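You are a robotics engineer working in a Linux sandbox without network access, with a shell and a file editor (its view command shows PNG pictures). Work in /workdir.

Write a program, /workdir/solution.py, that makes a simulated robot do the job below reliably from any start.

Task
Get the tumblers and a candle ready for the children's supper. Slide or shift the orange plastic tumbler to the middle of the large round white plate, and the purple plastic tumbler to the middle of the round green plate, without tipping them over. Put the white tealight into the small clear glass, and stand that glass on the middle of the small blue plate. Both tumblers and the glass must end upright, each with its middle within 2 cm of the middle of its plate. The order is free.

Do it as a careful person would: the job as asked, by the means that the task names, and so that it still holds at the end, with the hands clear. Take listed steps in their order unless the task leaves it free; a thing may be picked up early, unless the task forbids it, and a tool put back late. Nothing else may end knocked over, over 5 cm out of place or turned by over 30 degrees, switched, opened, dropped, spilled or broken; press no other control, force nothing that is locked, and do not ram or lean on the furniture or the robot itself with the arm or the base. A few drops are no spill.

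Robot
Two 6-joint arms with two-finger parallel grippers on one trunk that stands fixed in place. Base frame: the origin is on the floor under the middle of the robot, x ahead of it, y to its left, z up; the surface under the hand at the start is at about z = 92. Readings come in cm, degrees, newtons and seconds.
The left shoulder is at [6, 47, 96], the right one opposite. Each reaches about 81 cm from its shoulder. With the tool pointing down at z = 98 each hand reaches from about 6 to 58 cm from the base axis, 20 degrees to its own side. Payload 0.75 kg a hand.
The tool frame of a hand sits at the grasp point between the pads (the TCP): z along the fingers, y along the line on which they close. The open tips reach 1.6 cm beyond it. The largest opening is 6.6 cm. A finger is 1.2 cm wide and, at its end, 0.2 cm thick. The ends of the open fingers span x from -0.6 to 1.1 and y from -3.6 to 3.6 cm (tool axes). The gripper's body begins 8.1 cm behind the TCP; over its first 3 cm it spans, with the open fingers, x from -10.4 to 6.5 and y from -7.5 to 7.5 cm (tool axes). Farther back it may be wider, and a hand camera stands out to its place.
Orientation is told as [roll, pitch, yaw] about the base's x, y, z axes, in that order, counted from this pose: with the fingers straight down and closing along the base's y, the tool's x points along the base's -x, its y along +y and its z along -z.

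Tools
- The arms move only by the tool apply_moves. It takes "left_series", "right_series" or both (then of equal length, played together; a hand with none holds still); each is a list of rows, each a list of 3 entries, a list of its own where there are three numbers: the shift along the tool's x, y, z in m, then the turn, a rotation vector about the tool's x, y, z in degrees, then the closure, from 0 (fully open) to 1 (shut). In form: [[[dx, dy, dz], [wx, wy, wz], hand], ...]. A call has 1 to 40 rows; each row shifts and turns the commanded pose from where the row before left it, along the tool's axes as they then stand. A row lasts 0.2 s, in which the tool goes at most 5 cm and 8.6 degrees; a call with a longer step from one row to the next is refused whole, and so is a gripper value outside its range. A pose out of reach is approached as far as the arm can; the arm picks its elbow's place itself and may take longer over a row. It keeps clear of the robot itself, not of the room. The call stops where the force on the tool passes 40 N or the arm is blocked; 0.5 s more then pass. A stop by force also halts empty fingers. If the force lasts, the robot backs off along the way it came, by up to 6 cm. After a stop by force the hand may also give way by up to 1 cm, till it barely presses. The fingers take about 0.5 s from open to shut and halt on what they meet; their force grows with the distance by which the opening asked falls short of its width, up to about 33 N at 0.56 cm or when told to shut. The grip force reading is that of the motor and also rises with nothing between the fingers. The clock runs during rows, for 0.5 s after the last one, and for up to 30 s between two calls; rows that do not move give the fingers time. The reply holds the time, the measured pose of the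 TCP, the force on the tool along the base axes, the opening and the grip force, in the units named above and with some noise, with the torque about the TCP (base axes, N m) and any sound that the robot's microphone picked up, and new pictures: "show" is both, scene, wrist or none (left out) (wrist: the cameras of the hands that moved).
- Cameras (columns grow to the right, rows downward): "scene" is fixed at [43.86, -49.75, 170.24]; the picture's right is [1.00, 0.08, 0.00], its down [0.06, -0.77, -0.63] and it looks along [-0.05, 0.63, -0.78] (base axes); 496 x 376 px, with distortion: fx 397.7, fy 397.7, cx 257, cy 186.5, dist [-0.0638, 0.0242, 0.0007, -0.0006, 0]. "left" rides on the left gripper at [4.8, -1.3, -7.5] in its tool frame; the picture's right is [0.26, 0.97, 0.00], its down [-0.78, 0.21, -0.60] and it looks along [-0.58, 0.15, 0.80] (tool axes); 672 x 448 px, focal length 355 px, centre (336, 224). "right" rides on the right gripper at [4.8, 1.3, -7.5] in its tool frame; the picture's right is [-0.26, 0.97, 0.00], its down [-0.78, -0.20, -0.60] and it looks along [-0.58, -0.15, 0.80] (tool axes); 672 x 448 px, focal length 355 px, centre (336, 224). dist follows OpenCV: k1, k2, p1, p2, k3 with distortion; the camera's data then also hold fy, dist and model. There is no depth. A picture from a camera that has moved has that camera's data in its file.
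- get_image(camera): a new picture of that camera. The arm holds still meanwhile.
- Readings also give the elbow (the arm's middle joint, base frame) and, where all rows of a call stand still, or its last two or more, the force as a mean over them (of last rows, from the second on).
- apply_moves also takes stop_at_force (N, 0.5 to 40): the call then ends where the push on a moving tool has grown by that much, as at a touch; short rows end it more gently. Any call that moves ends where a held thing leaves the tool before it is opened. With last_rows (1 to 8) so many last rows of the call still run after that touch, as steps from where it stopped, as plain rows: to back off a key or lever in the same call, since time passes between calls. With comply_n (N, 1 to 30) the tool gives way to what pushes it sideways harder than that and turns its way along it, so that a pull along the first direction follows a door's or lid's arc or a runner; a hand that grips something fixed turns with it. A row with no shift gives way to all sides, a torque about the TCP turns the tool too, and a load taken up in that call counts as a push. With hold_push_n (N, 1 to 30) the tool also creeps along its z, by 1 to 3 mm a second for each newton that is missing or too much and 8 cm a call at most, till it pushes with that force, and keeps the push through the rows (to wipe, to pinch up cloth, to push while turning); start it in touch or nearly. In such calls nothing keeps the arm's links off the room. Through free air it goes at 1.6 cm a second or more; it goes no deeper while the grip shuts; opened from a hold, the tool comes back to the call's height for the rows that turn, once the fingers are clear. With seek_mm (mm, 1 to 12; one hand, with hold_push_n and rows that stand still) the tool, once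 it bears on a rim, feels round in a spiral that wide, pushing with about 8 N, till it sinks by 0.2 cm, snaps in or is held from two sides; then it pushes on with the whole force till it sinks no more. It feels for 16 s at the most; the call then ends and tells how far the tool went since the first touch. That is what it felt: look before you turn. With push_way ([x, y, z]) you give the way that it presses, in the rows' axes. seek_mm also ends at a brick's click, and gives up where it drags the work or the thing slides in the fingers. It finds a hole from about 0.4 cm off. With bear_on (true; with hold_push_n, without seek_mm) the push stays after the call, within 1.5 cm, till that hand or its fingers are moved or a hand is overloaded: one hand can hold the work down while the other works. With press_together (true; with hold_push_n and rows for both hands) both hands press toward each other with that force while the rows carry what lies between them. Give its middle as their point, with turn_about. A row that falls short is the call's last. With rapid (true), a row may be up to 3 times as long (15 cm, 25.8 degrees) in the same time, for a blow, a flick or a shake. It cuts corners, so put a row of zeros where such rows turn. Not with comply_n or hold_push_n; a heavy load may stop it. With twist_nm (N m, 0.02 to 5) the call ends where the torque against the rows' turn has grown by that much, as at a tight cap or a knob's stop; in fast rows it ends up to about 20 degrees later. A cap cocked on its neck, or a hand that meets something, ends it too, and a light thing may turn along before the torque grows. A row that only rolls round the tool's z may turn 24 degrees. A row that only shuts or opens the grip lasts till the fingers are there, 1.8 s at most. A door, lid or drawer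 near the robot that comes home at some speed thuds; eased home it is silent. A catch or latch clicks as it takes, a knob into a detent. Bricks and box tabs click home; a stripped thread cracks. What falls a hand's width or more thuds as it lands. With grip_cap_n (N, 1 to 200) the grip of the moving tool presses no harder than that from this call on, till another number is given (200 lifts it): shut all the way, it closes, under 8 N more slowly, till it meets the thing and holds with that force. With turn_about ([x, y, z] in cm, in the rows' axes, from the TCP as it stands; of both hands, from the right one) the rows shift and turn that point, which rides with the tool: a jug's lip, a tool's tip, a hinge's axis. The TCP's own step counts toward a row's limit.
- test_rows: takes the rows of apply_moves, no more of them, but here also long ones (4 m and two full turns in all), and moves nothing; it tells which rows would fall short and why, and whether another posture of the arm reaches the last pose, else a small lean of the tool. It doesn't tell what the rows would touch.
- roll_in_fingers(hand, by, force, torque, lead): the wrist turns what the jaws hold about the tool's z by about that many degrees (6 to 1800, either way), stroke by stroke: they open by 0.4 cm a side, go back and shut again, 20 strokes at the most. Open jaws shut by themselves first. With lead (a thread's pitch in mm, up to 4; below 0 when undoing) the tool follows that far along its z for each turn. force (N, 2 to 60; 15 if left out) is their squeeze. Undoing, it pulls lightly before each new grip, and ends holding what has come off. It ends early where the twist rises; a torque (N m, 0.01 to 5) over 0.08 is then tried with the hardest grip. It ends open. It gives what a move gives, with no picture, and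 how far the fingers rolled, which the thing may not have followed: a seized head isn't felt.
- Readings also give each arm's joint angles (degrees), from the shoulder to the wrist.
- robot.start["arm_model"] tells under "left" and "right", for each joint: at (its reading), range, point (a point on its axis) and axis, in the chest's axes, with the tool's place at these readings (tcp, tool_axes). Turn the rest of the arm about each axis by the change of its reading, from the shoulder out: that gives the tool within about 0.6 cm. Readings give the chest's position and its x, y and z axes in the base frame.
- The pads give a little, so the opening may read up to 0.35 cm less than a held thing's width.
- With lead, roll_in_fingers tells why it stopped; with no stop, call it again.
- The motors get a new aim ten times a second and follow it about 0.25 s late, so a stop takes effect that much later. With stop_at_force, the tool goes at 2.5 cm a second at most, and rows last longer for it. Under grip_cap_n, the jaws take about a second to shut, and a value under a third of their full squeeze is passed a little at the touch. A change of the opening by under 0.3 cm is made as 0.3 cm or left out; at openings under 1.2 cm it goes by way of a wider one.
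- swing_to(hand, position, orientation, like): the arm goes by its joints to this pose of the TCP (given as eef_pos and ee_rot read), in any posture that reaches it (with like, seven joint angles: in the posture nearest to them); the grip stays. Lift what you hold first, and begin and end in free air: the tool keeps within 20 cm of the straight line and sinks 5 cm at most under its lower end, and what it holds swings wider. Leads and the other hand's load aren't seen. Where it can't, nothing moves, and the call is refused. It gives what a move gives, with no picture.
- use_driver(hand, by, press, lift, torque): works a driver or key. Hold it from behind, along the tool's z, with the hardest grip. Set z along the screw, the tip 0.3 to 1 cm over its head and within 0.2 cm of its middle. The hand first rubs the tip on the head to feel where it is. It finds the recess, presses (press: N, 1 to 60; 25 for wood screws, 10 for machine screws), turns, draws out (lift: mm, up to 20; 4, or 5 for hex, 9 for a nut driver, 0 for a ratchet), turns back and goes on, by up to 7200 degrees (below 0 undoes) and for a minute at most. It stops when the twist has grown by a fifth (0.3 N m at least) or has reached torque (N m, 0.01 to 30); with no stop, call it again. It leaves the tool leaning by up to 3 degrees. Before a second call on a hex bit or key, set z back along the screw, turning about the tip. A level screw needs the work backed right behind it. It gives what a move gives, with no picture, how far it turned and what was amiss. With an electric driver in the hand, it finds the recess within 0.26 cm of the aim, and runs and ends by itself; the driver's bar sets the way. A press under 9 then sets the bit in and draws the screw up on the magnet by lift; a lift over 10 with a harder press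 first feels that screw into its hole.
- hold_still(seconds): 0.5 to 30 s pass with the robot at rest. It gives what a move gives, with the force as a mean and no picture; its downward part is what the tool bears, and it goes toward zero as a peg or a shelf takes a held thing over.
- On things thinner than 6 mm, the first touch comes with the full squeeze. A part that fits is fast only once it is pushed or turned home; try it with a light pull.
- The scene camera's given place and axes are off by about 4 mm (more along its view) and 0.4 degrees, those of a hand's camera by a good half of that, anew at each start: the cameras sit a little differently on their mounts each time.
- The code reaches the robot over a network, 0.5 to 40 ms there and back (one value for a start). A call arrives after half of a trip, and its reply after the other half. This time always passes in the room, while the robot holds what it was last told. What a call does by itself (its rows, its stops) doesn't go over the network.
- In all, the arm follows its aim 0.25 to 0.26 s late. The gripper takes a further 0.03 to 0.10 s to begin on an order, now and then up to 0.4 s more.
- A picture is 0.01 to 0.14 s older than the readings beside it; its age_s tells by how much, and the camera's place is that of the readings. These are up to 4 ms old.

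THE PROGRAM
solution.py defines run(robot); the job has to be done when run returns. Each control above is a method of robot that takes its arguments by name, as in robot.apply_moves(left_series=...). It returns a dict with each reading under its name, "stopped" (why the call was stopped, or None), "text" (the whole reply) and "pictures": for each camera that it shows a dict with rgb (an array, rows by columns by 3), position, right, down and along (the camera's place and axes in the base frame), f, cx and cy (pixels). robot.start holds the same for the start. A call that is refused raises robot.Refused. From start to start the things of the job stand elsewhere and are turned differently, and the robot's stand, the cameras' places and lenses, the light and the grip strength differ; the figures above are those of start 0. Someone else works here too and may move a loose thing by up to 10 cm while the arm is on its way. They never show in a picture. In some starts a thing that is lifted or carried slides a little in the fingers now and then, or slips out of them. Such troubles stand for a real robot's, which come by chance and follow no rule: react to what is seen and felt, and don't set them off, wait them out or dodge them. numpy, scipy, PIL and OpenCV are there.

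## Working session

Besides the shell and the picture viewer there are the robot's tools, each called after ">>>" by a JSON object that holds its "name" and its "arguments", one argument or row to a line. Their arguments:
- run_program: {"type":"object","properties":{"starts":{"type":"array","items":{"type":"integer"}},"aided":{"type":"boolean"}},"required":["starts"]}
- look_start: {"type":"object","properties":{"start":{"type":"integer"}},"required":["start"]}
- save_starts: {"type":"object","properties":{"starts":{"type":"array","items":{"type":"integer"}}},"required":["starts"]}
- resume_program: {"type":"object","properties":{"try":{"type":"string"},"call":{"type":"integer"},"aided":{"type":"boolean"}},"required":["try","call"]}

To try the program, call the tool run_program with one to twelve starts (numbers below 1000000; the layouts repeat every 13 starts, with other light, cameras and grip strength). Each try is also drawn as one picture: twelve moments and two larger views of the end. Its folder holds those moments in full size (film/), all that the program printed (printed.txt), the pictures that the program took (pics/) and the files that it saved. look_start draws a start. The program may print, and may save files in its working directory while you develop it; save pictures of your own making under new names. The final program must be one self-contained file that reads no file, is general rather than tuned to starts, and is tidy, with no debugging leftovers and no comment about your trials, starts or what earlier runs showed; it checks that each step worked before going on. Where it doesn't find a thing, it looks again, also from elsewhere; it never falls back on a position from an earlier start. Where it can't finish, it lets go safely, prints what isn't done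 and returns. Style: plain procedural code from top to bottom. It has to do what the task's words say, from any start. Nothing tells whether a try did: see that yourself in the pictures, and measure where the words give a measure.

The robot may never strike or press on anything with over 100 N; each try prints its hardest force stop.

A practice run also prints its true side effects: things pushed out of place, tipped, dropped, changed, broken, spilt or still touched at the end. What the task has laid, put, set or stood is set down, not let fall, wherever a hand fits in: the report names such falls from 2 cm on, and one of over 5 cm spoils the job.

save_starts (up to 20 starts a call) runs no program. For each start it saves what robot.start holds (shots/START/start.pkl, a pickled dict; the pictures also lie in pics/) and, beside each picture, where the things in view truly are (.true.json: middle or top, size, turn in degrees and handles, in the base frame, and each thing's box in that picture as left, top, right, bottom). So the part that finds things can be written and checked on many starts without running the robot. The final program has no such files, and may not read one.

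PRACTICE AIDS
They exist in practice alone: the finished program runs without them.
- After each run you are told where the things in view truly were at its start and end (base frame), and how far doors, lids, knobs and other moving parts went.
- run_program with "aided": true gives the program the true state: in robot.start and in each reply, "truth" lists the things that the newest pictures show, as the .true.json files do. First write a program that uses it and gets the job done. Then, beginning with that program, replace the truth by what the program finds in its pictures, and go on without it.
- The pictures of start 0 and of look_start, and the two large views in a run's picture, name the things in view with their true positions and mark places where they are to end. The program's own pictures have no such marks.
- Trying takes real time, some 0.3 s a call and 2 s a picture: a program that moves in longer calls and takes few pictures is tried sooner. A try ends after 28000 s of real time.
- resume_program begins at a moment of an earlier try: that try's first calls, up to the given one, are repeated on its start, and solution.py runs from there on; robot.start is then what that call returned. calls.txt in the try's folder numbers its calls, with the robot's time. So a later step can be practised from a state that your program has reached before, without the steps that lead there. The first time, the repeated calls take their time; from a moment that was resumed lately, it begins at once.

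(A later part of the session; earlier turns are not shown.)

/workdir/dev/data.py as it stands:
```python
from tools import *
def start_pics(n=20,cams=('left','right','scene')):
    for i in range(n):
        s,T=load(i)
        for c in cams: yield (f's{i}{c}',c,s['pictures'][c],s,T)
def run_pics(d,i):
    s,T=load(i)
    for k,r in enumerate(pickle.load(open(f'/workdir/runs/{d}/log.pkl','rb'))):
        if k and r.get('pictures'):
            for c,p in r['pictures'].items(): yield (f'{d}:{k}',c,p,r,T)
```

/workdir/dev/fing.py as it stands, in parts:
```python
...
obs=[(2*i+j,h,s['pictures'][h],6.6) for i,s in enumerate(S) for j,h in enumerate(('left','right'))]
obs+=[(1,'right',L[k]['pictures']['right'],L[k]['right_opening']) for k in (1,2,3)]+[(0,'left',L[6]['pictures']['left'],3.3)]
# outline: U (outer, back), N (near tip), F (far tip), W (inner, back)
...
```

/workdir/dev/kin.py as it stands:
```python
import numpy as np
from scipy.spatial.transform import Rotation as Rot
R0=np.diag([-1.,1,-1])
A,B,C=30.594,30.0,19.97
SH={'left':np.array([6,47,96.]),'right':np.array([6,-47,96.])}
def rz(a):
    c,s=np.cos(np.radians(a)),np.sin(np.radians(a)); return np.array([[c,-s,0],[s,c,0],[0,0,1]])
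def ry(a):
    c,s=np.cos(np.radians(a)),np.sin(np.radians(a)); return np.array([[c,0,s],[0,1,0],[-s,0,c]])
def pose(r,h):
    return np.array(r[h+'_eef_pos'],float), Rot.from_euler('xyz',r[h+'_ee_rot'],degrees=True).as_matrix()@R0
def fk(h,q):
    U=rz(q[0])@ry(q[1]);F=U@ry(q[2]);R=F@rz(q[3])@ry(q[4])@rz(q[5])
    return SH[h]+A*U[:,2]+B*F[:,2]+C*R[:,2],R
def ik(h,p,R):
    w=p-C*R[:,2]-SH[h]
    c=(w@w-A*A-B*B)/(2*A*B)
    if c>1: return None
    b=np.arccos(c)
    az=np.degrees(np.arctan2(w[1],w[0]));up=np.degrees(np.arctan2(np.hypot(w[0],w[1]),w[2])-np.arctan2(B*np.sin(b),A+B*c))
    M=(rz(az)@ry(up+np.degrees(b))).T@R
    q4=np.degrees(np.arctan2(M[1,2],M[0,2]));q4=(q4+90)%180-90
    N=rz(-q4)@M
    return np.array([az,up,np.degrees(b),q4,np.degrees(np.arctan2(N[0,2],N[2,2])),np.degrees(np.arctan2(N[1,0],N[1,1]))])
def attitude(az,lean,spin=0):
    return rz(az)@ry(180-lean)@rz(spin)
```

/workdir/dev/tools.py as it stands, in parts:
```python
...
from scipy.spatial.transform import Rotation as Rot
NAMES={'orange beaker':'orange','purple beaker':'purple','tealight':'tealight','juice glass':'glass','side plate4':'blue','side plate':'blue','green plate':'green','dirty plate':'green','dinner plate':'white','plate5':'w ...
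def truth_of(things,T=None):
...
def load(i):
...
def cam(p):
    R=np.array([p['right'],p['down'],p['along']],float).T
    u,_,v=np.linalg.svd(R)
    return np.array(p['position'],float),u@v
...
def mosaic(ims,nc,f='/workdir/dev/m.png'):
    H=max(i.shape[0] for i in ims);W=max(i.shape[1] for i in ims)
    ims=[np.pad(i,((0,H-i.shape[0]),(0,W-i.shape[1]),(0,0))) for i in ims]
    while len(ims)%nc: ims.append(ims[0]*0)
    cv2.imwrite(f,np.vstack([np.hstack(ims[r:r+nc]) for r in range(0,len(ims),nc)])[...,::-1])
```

View /workdir/dev/m.png

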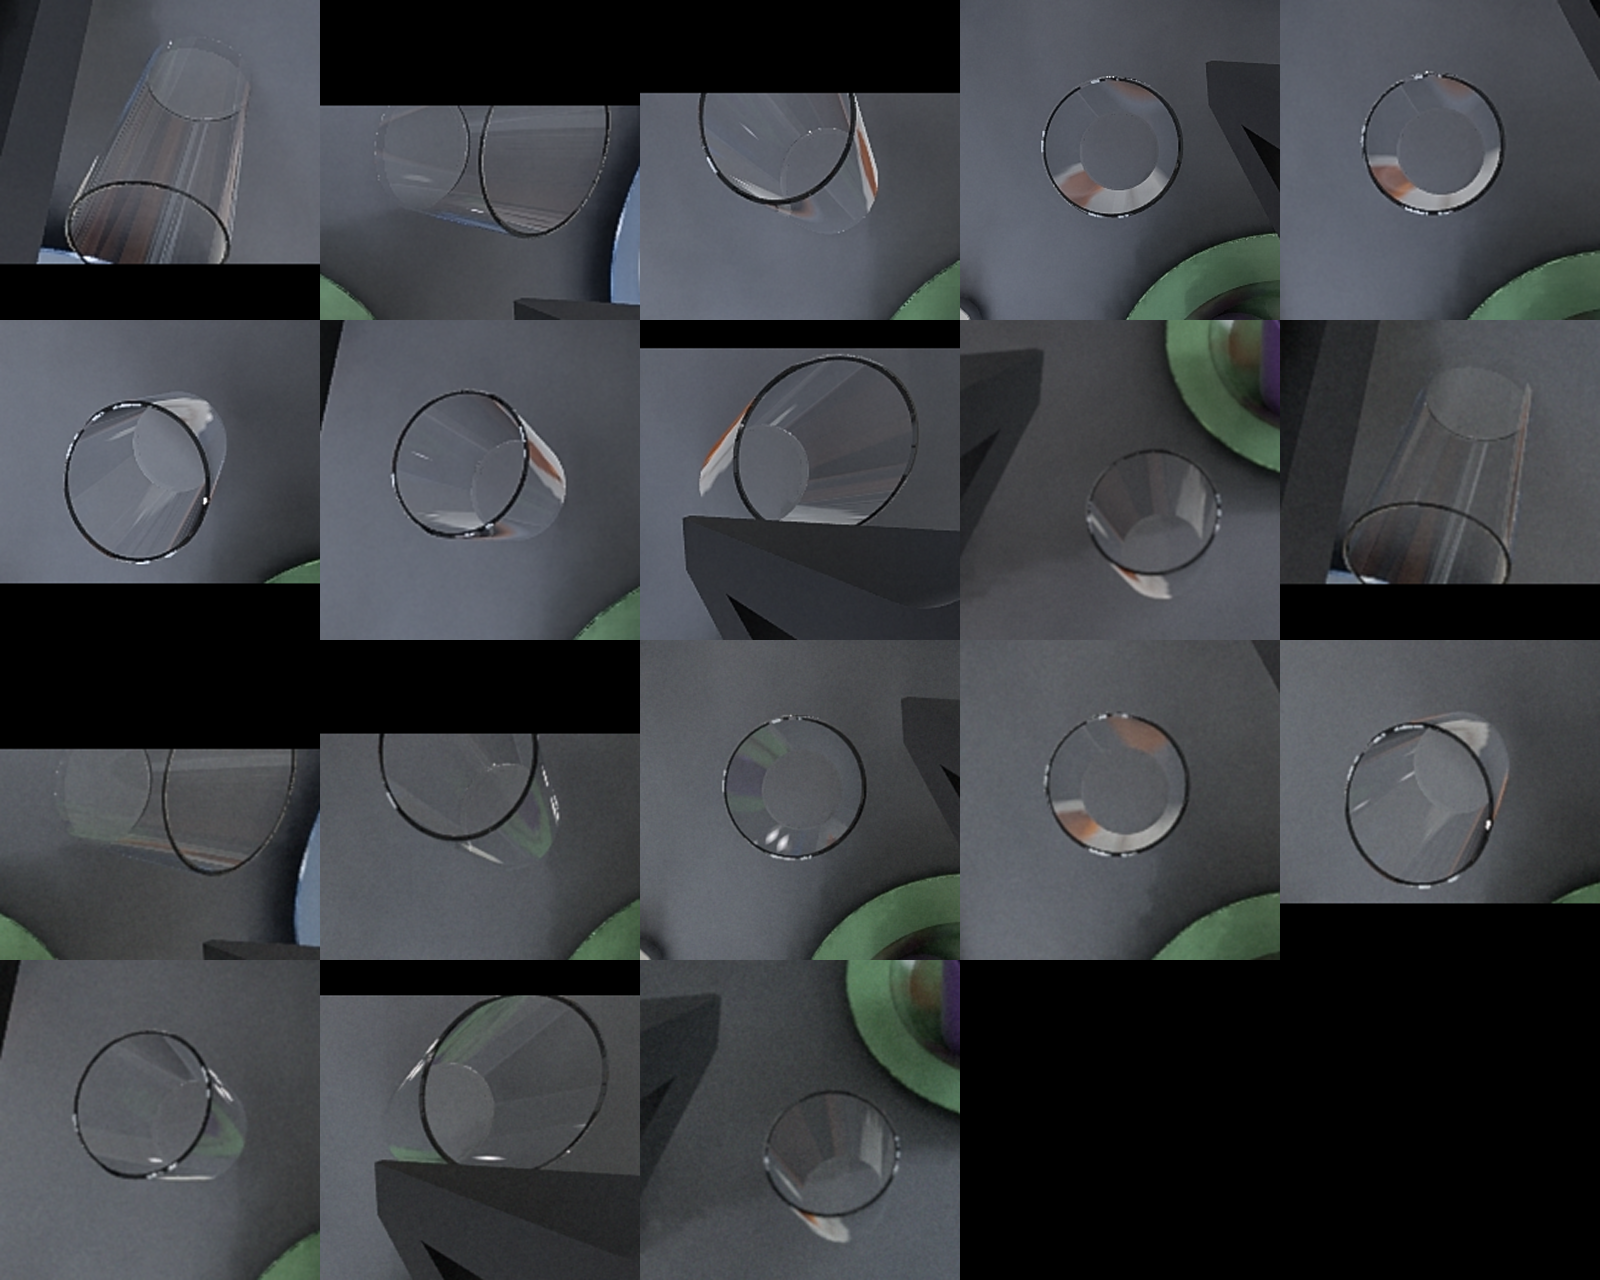

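```bash
cd /workdir/dev; cat > vis.py <<'EOF'
import cv2
import numpy as np
from scipy.ndimage import map_coordinates
from scipy.optimize import least_squares
from scipy.spatial.transform import Rotation
from kin import pose

COUNTER = 92.0
# outline of each thing: lowest height, radius there, greatest height, radius there
SHAPE = {'white': (2.0, 11.5, 2.2, 11.5), 'green': (2.0, 10.0, 2.2, 10.0), 'blue': (2.0, 8.8, 2.2, 8.8),
         'orange': (0.0, 2.7, 8.5, 3.5), 'purple': (0.0, 2.7, 8.5, 3.5), 'spare': (0.0, 2.7, 8.5, 3.5),
         'glass': (7.95, 2.9, 8.0, 2.9), 'tealight': (1.45, 1.88, 1.5, 1.88)}
FOOT = {n: COUNTER + (0.5 if n in ('orange', 'purple') else 0) for n in SHAPE}
FINGER_EDGE = np.array([[1.44, 1.61, -1.5], [0.87, 0.03, 1.68], [-0.14, 0.0, 1.62], [-1.98, 0.5, -3.5]])
FINGER_PARTS = [np.array([[0.87, 0.0, 1.7], [-0.14, 0.0, 1.65], [1.8, 2.4, -3.1], [1.9, 0.45, -3.8], [-2.6, 0.7, -5.2], [-2.0, 2.6, -4.5]]),
                np.array([[2.7, 0.55, -4.6], [2.7, 2.6, -4.5], [3.2, 0.6, -5.6], [3.2, 2.7, -5.6], [0, 0.6, -6], [0, 2.7, -6]])]


def to_pixels(view, points):
    p = (points - view['origin']) @ view['axes']
    xy = p[..., :2] / np.maximum(p[..., 2:], 0.05)
    r2 = np.minimum((xy ** 2).sum(-1, keepdims=True), 2.0)
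    return xy * (1 + view['dist'][0] * r2 + view['dist'][1] * r2 ** 2) * view['focal'] + view['centre']


def to_rays(view, pixels):
    seen = (pixels - view['centre']) / view['focal']
    xy = seen
    for _ in range(4):
        r2 = (xy ** 2).sum(-1, keepdims=True)
        xy = seen / (1 + view['dist'][0] * r2 + view['dist'][1] * r2 ** 2)
    return np.concatenate([xy, np.ones_like(r2)], -1)


def sample(image, pixels):
    if image.ndim == 3:
        return np.stack([sample(image[..., k], pixels) for k in range(image.shape[2])], -1)
    return map_coordinates(image, [pixels[..., 1] - 0.5, pixels[..., 0] - 0.5], order=1, mode='nearest')


def crests(strength, normal, least, free):
    rows, cols = np.nonzero((strength > least) & free)
    at, n, mid = np.stack([cols, rows], -1) + 0.5, normal[rows, cols], strength[rows, cols]
    before, after = sample(strength, at - n), sample(strength, at + n)
    top = (mid > before) & (mid >= after)
    shift = 0.5 * (before - after)[top] / (before + after - 2 * mid)[top]
    return at[top] + shift[:, None] * n[top], n[top]


def colour_classes(c):
    red, blue, light = c[..., 0], c[..., 1], c[..., 2]
    return {'green': (red < -0.1) & (blue < -0.12) & (light > -0.7),
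            'blue': (red < -0.07) & (red > -0.33) & (blue > 0.085) & (blue < 0.33) & (light > -0.35),
            'spare': (red < -0.35) & (blue > 0.25),
            'purple': (red > 0.1) & (blue > 0.2),
            'orange': (red > 0.2) & (red - blue > 0.95),
            'white': (np.hypot(red - 0.04, blue + 0.07) < 0.13) & (light > 0.15),
            'tealight': (np.hypot(red - 0.02, blue + 0.08) < 0.11) & (light > 0.25)}


def make_view(picture, origin, axes, tool=None, opening=None):
    view = {'origin': origin, 'axes': axes, 'dist': picture.get('dist', [0, 0]), 'tool': tool,
            'focal': np.array([picture['f'], picture.get('fy', picture['f'])]), 'centre': np.array([picture['cx'], picture['cy']])}
    rgb = cv2.GaussianBlur(picture['rgb'].astype(np.float32), (0, 0), 0.9)
    hidden = np.ones(rgb.shape[:2], np.uint8)
    hidden[3:-3, 3:-3] = 0
    if tool is not None:
        for side in (-1, 1):
            for part in FINGER_PARTS:
                corners = tool[0] + ((part + [0, opening / 2, 0]) * [1, side, 1]) @ tool[1].T
                cv2.fillConvexPoly(hidden, cv2.convexHull(to_pixels(view, corners).astype(np.int32)), 1)
        hidden = cv2.dilate(hidden, np.ones((7, 7), np.uint8))
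    free = view['free'] = hidden == 0
    log = np.log(rgb + 10)
    colour = np.dstack([log[..., 0] - log[..., 1], log[..., 2] - log[..., 1], log.mean(2)])
    grey = free & (np.hypot(colour[..., 0] + 0.03, colour[..., 1] - 0.05) < 0.11) & (rgb[..., 1] > 55) & (rgb[..., 1] < 150)
    colour -= np.median(colour[grey], 0) if grey.sum() > 2000 else [-0.03, 0.05, 4.7]
    view['colour'] = colour

    gx, gy = cv2.Sobel(rgb, -1, 1, 0) / 8, cv2.Sobel(rgb, -1, 0, 1) / 8
    xx, yy, xy = (gx * gx).sum(2), (gy * gy).sum(2), (gx * gy).sum(2)
    angle = 0.5 * np.arctan2(2 * xy, xx - yy)
    at, n = crests(np.sqrt(xx + yy), np.dstack([np.cos(angle), np.sin(angle)]), 4.0, free)
    at, n = np.vstack([at, at]), np.vstack([n, -n])
    inner, outer = sample(colour, at + 3 * n), sample(colour, at - 3 * n)
    inside, outside = colour_classes(inner), colour_classes(outer)
    view['marks'] = {}
    for name in inside:
        beyond = inner[:, 2] - outer[:, 2] > 0.18 if name in ('white', 'tealight') else ~outside[name]
        keep = inside[name] & beyond
        view['marks'][name] = at[keep], n[keep]

    width = float(np.clip(0.075 * picture['f'] / max(origin[2] - COUNTER - 6, 5), 0.9, 3.0))
    smooth = cv2.GaussianBlur(np.log(picture['rgb'].mean(2, dtype=np.float32) + 10), (0, 0), width)
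    xx, yy, xy = (cv2.Sobel(smooth, -1, *order) / 4 for order in ((2, 0), (0, 2), (1, 1)))
    angle = 0.5 * np.arctan2(2 * xy, xx - yy)
    depth = (0.5 * (xx + yy) + np.hypot(0.5 * (xx - yy), xy)) * width ** 2
    at, n = crests(depth, np.dstack([np.cos(angle), np.sin(angle)]), 0.022, free)
    sides = np.stack([sample(smooth, at + s * 2.5 * width * n) for s in (-1, 1)]) - sample(smooth, at)
    keep = (sides.min(0) > 0.04) & (sides.min(0) > 0.25 * sides.max(0))
    view['marks']['glass'] = np.vstack([at[keep]] * 2), np.vstack([n[keep], -n[keep]])
    return view


def misfit(origin, rays, shape, foot):
    """Distance in radians from each ray to the outline, and the outline's outward direction there."""
    low, r_low, high, r_high = shape
    slope = rays[:, :2] / np.minimum(rays[:, 2:], -0.02)
    start = origin[:2] - foot[:2] + slope * (foot[2] - origin[2])
    taper = (r_high - r_low) / (high - low)
    run = np.linalg.norm(slope, axis=1) + 1e-9
    along = (start * slope).sum(1) / run
    across = np.sqrt(np.maximum((start ** 2).sum(1) - along ** 2, 0))
    height = np.clip((across * taper / np.sqrt(np.maximum(run ** 2 - taper ** 2, 1e-9)) - along) / run, low, high)
    radial = start + slope * height[:, None]
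    radius = np.linalg.norm(radial, axis=1) + 1e-9
    outward = radial / radius[:, None]
    distance = np.abs(origin[2] - foot[2] - height) * np.sqrt(1 + run ** 2) + 1e-6
    return (radius - r_low - taper * (height - low)) / distance / np.sqrt(1 + (outward * slope).sum(1) ** 2), outward


def on_level(view, pixels, level):
    rays = to_rays(view, pixels) @ view['axes'].T
    return view['origin'][:2] + rays[:, :2] * (level - view['origin'][2]) / np.minimum(rays[:, 2:], -0.02)


def candidates(view, name, level, count):
    at, n = view['marks'][name]
    high, radius = SHAPE[name][2:]
    p = on_level(view, at, level + high)
    tangent = on_level(view, at + n[:, ::-1] * [1, -1], level + high) - p
    length = np.linalg.norm(tangent, axis=1)
    inward = tangent[:, ::-1] * [1, -1] / (length[:, None] + 1e-9)
    inward *= np.sign(((on_level(view, at + n, level + high) - p) * inward).sum(1))[:, None]
    cell, corner = radius / 10, np.array([15.0, -70.0])
    size = (np.array([70, 140]) / cell).astype(int)
    scales = np.geomspace(0.8, 1.25, 7)
    votes = np.stack([cv2.GaussianBlur(np.histogram2d(*((p + s * radius * inward - corner) / cell).T, size, [[0, k] for k in size], weights=np.minimum(length, cell * 2) / (2 * np.pi * s * radius))[0], (0, 0), 1.3) for s in scales])
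    best, found = votes.max(0), []
    for _ in range(count):
        i, j = np.unravel_index(best.argmax(), best.shape)
        if best[i, j] < 0.006:
            break
        found.append((corner + (np.array([i, j]) + 0.5) * cell, scales[votes[:, i, j].argmax()]))
        best[max(i - 5, 0):i + 6, max(j - 5, 0):j + 6] = 0
    return found


def adjusted(view, change):
    turn = Rotation.from_rotvec([change[0], change[1], 0], degrees=True).as_matrix()
    pivot = view['origin'] if view['tool'] is None else view['tool'][0]
    return pivot + turn @ (view['origin'] - pivot) + [0, 0, change[2]], turn @ view['axes']


def coverage(view, origin, axes, name, foot, outward):
    low, r_low, high, r_high = SHAPE[name]
    angle = (np.arange(36) + 0.5) * np.pi / 18
    n = np.stack([np.cos(angle), np.sin(angle), 0 * angle], -1)
    upper = foot + n * r_high + [0, 0, high]
    ray = upper - origin
    is_upper = (ray[:, :2] * n[:, :2]).sum(1) / np.minimum(ray[:, 2], -0.01) < (r_high - r_low) / (high - low)
    pixels = to_pixels({**view, 'origin': origin, 'axes': axes}, np.where(is_upper[:, None], upper, foot + n * r_low + [0, 0, low]))
    in_sight = sample(view['free'].astype(np.float32), pixels) > 0.5
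    arc = np.linalg.norm(np.roll(pixels, 1, 0) - pixels, axis=1)
    hits = np.bincount((np.arctan2(outward[:, 1], outward[:, 0]) // (np.pi / 18)).astype(int) % 36, minlength=36)
    met = hits >= 0.3 * np.minimum(arc, np.median(arc))
    return met.sum() / 36, met.sum() / max((in_sight | met).sum(), 1)


def fit_thing(view, name, level, spread, count=3):
    at, n = view['marks'][name]
    if len(at) < 15:
        return None
    rays, nudged = to_rays(view, at), to_rays(view, at + n)
    best = None
    for xy, scale in candidates(view, name, level, count):
        drop = view['origin'][2] - level - SHAPE[name][2]
        x = np.r_[0, 0, drop / scale - drop, view['origin'][:2] + (xy - view['origin'][:2]) / scale]

        def residuals(x, rays):
            origin, axes = adjusted(view, x)
            miss, outward = misfit(origin, rays @ axes.T, SHAPE[name], np.r_[x[3:], level])
            return miss * view['focal'][0], outward

        size = view['focal'][0] * SHAPE[name][3] / np.linalg.norm(np.r_[xy, level + SHAPE[name][2]] - view['origin'])
        for gate in (max(0.2 * size, 2.5), max(0.08 * size, 2), max(0.03 * size, 1.5), 1.5, None):
            miss, outward = residuals(x, rays)
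            near = (np.abs(miss) < (gate or 1.3)) & (miss - residuals(x, nudged)[0] > 0.55 * np.cos(np.arctan(np.linalg.norm(rays[:, :2], axis=1))) ** 2)
            if gate is None or near.sum() < 12:
                break
            some = rays[near][::1 + near.sum() // 150]
            x = least_squares(lambda x: np.r_[residuals(x, some)[0] / (gate / 3), np.repeat(x[:3] / spread, 9) / 2], x, loss='soft_l1', max_nfev=8).x
        if near.sum() < 12:
            continue
        share, of_visible = coverage(view, *adjusted(view, x), name, np.r_[x[3:], level], outward[near])
        found = {'change': x[:3], 'xy': x[3:], 'rays': rays[near], 'share': share, 'of_visible': of_visible, 'strain': np.linalg.norm(x[:3] / spread)}
        found['score'] = share + of_visible - 0.02 * found['strain'] ** 2
        if best is None or found['score'] > best['score']:
            best = found
    return best
EOF
cat > t1.py <<'EOF'
from data import *
import vis,time,sys
from vis import *
np.set_printoptions(suppress=True,precision=2,linewidth=200)
def mount_fix(p,tool,op):
    o,R=cam(p);g=cv2.GaussianBlur(np.log(p['rgb'].mean(2,dtype='f4')+10),(0,0),.9)
    view={'origin':o,'axes':R,'dist':[0,0],'focal':np.array([p['f']]*2),'centre':np.array([p['cx'],p['cy']])}
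    P=[];Q=[]
    for s in(-1,1):
        V=tool[0]+((FINGER_EDGE+[0,op/2,0])*[1,s,1])@tool[1].T
        if s>0: V=V[::-1]
        for a,b in zip(V,V[1:]):
            for f in np.linspace(.1,.9,10): P.append(a+(b-a)*f);Q.append(a+(b-a)*(f+.01))
    P=np.array(P);Q=np.array(Q)
    gx,gy=cv2.Sobel(g,-1,1,0)/8,cv2.Sobel(g,-1,0,1)/8
    def sc(D,gx,gy):
        u=to_pixels(view,P-D[:,None]@tool[1].T);t=to_pixels(view,Q-D[:,None]@tool[1].T)-u;t/=np.linalg.norm(t,axis=-1,keepdims=True)
        return np.clip(sample(gx,u)*t[...,1]-sample(gy,u)*t[...,0],-.05,.1).mean(1)
    d=np.zeros(3)
    for st,n,bl in((.1,9,2.5),(.03,4,1),(.01,3,.5)):
        D=d+np.stack(np.meshgrid(*[np.arange(-n,n+1)*st]*3),-1).reshape(-1,3)
        s=sc(D,cv2.GaussianBlur(gx,(0,0),bl),cv2.GaussianBlur(gy,(0,0),bl));d=D[s.argmax()]
    return d,s.max()
def view_of(c,p,r,d=np.zeros(3)):
    o,R=cam(p)
    if c=='scene': return make_view(p,o,R)
    t=pose(r,c)
    return make_view(p,o+t[1]@d,R,t,r[c+'_opening'])
def draw(p,v,F):
    im=p['rgb'].copy();im[~v['free']]=im[~v['free']]//2+np.uint8([30,0,0])
    for n,f in F.items():
        if f is None: continue
        u=f['rays'][:,:2]*v['focal']+v['centre']
        for a in u.astype(int): im[a[1].clip(0,im.shape[0]-1),a[0].clip(0,im.shape[1]-1)]=(255,255,0) if f['share']>.3 else (255,0,0)
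        cv2.putText(im,f"{n[:2]} {f['share']:.2f} {f['of_visible']:.2f} {f['strain']:.1f}",tuple(int(k) for k in u.mean(0)-[50,0]),0,.45,(0,255,255),1)
    return im
if __name__=='__main__':
    P=list(run_pics('003_start3',3));s,T=load(3)
    D={h:mount_fix(s['pictures'][h],pose(s,h),6.6) for h in('left','right')};print(D)
    ims=[]
    for n,c,p,r,T in P[1::4]:
        t=time.time();v=view_of(c,p,r,D[c][0]);t1=time.time()
        F={k:fit_thing(v,k,FOOT[k],np.array([3,3,.8])) for k in SHAPE}
        print(n,round(t1-t,2),round(time.time()-t1,2),{k:np.r_[f['change'],f['xy']-T[k][:2]].round(1).tolist() for k,f in F.items() if f and f['share']>.3})
        ims.append(draw(p,v,F))
    mosaic(ims[:9],3)
EOF
rm -f m.png; python3 t1.py
```

```text
{'left': (array([ 0.16, -0.18, -0.14]), np.float64(0.08266308722445202)), 'right': (array([-0.07,  0.09,  0.16]), np.float64(0.09679026179045264))}
003_start3:19 0.07 0.53 {'white': [-0.8, 1.8, -0.3, 0.2, 0.2], 'green': [-1.2, 1.3, 0.3, 0.1, 0.4], 'blue': [-0.6, -0.9, 0.0, 6.5, 2.6], 'orange': [-0.9, 1.7, 0.0, 0.8, 1.1], 'purple': [-2.5, 4.0, 0.5, -1.0, -0.2], 'spare': [-1.1, 1.9, 0.1, 0.8, 0.6], 'glass': [1.7, 4.0, -1.2, -1.4, 0.2], 'tealight': [-0.1, 2.0, 0.5, 0.3, 1.5]}
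003_start3:23 0.06 0.3 {'white': [-1.0, 2.0, 0.2, 0.2, 0.7], 'blue': [-0.2, 1.6, -0.0, 0.0, 0.4], 'orange': [-1.7, 2.0, 0.4, 0.2, 0.9], 'glass': [-1.9, 1.5, 0.1, 0.0, 0.4], 'tealight': [-0.2, 3.7, 0.2, -0.7, 1.1]}
003_start3:27 0.06 0.27 {'green': [-0.9, 2.3, 0.3, -0.3, 0.4], 'blue': [-0.5, 1.5, -0.3, 0.2, 0.2], 'purple': [-1.0, 2.1, -0.2, -0.2, 0.4], 'glass': [-1.2, 1.6, -0.3, 0.1, 0.3]}
003_start3:31 0.06 0.39 {'white': [-1.1, 2.1, 0.1, 0.1, 0.5], 'green': [-1.6, 2.9, -0.0, -1.1, 0.1], 'blue': [0.3, 1.4, -0.1, 0.1, 0.5], 'orange': [0.6, 1.1, -0.6, 0.4, 1.4], 'purple': [1.3, 0.3, -0.4, -0.2, 1.1], 'glass': [0.0, -0.4, -0.3, 0.4, 0.6], 'tealight': [-0.2, 4.0, -0.8, -1.4, 1.0]}
003_start3:35 0.06 0.36 {'white': [-0.6, 0.7, 0.7, 1.0, 1.1], 'green': [0.7, 0.4, 0.2, -0.1, 0.7], 'blue': [-0.1, 1.9, 0.4, 0.0, -0.1], 'orange': [0.1, 0.5, 0.0, 0.7, 1.4], 'spare': [-0.8, 1.7, 0.0, 0.5, -0.3], 'glass': [-0.8, 0.4, -0.0, 0.3, 0.2], 'tealight': [0.2, 1.4, -0.1, 15.5, 67.7]}
003_start3:39 0.05 0.26 {'green': [-0.7, 3.5, 0.5, -1.0, 0.5], 'glass': [0.5, 2.4, 0.3, -0.3, 0.7], 'tealight': [1.0, 4.3, -0.0, -1.2, 1.3]}
003_start3:44 0.06 0.5 {'white': [2.9, -5.2, 0.4, -0.9, 2.7], 'green': [1.0, -6.0, 0.2, 6.1, 2.7], 'blue': [1.2, -6.1, 0.6, 2.7, 5.8], 'orange': [1.6, -4.3, 0.6, 0.1, 2.2], 'spare': [0.6, -4.9, 0.5, -1.2, 5.1], 'glass': [0.5, -6.0, -0.3, 3.4, 3.0]}
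003_start3:48 0.07 0.36 {'white': [4.3, -8.4, 0.9, 1.0, 2.3], 'blue': [3.9, -9.0, -0.2, 2.9, 5.9], 'glass': [1.3, -2.8, 0.3, 4.4, 58.7], 'tealight': [1.1, -0.9, -0.1, 29.6, 55.1]}
003_start3:52 0.06 0.51 {'white': [4.3, -8.5, 0.8, -1.1, 1.0], 'green': [3.7, -10.3, 0.9, 3.0, 0.8], 'blue': [3.3, -10.0, 1.3, 1.3, 2.3], 'orange': [-0.9, -6.0, 1.0, -1.3, -0.5], 'purple': [4.2, -10.1, 1.4, 2.6, 0.5], 'glass': [3.2, -10.4, 0.4, 1.7, 1.0], 'tealight': [2.3, -7.8, -0.5, 0.6, -0.8]}
003_start3:56 0.07 0.46 {'white': [4.5, -7.2, 0.9, -1.3, 0.1], 'green': [5.0, -9.7, 0.9, 2.5, 0.3], 'blue': [5.1, -9.8, 1.2, 1.4, 1.6], 'orange': [5.3, -3.4, 1.5, -2.3, 0.2], 'purple': [4.1, -10.3, 0.1, 2.5, -0.5], 'spare': [5.8, -7.9, 1.1, -0.9, 2.0], 'glass': [4.6, -9.7, 0.2, 1.6, 0.6], 'tealight': [6.2, -6.5, -0.3, 0.1, 0.8]}
```

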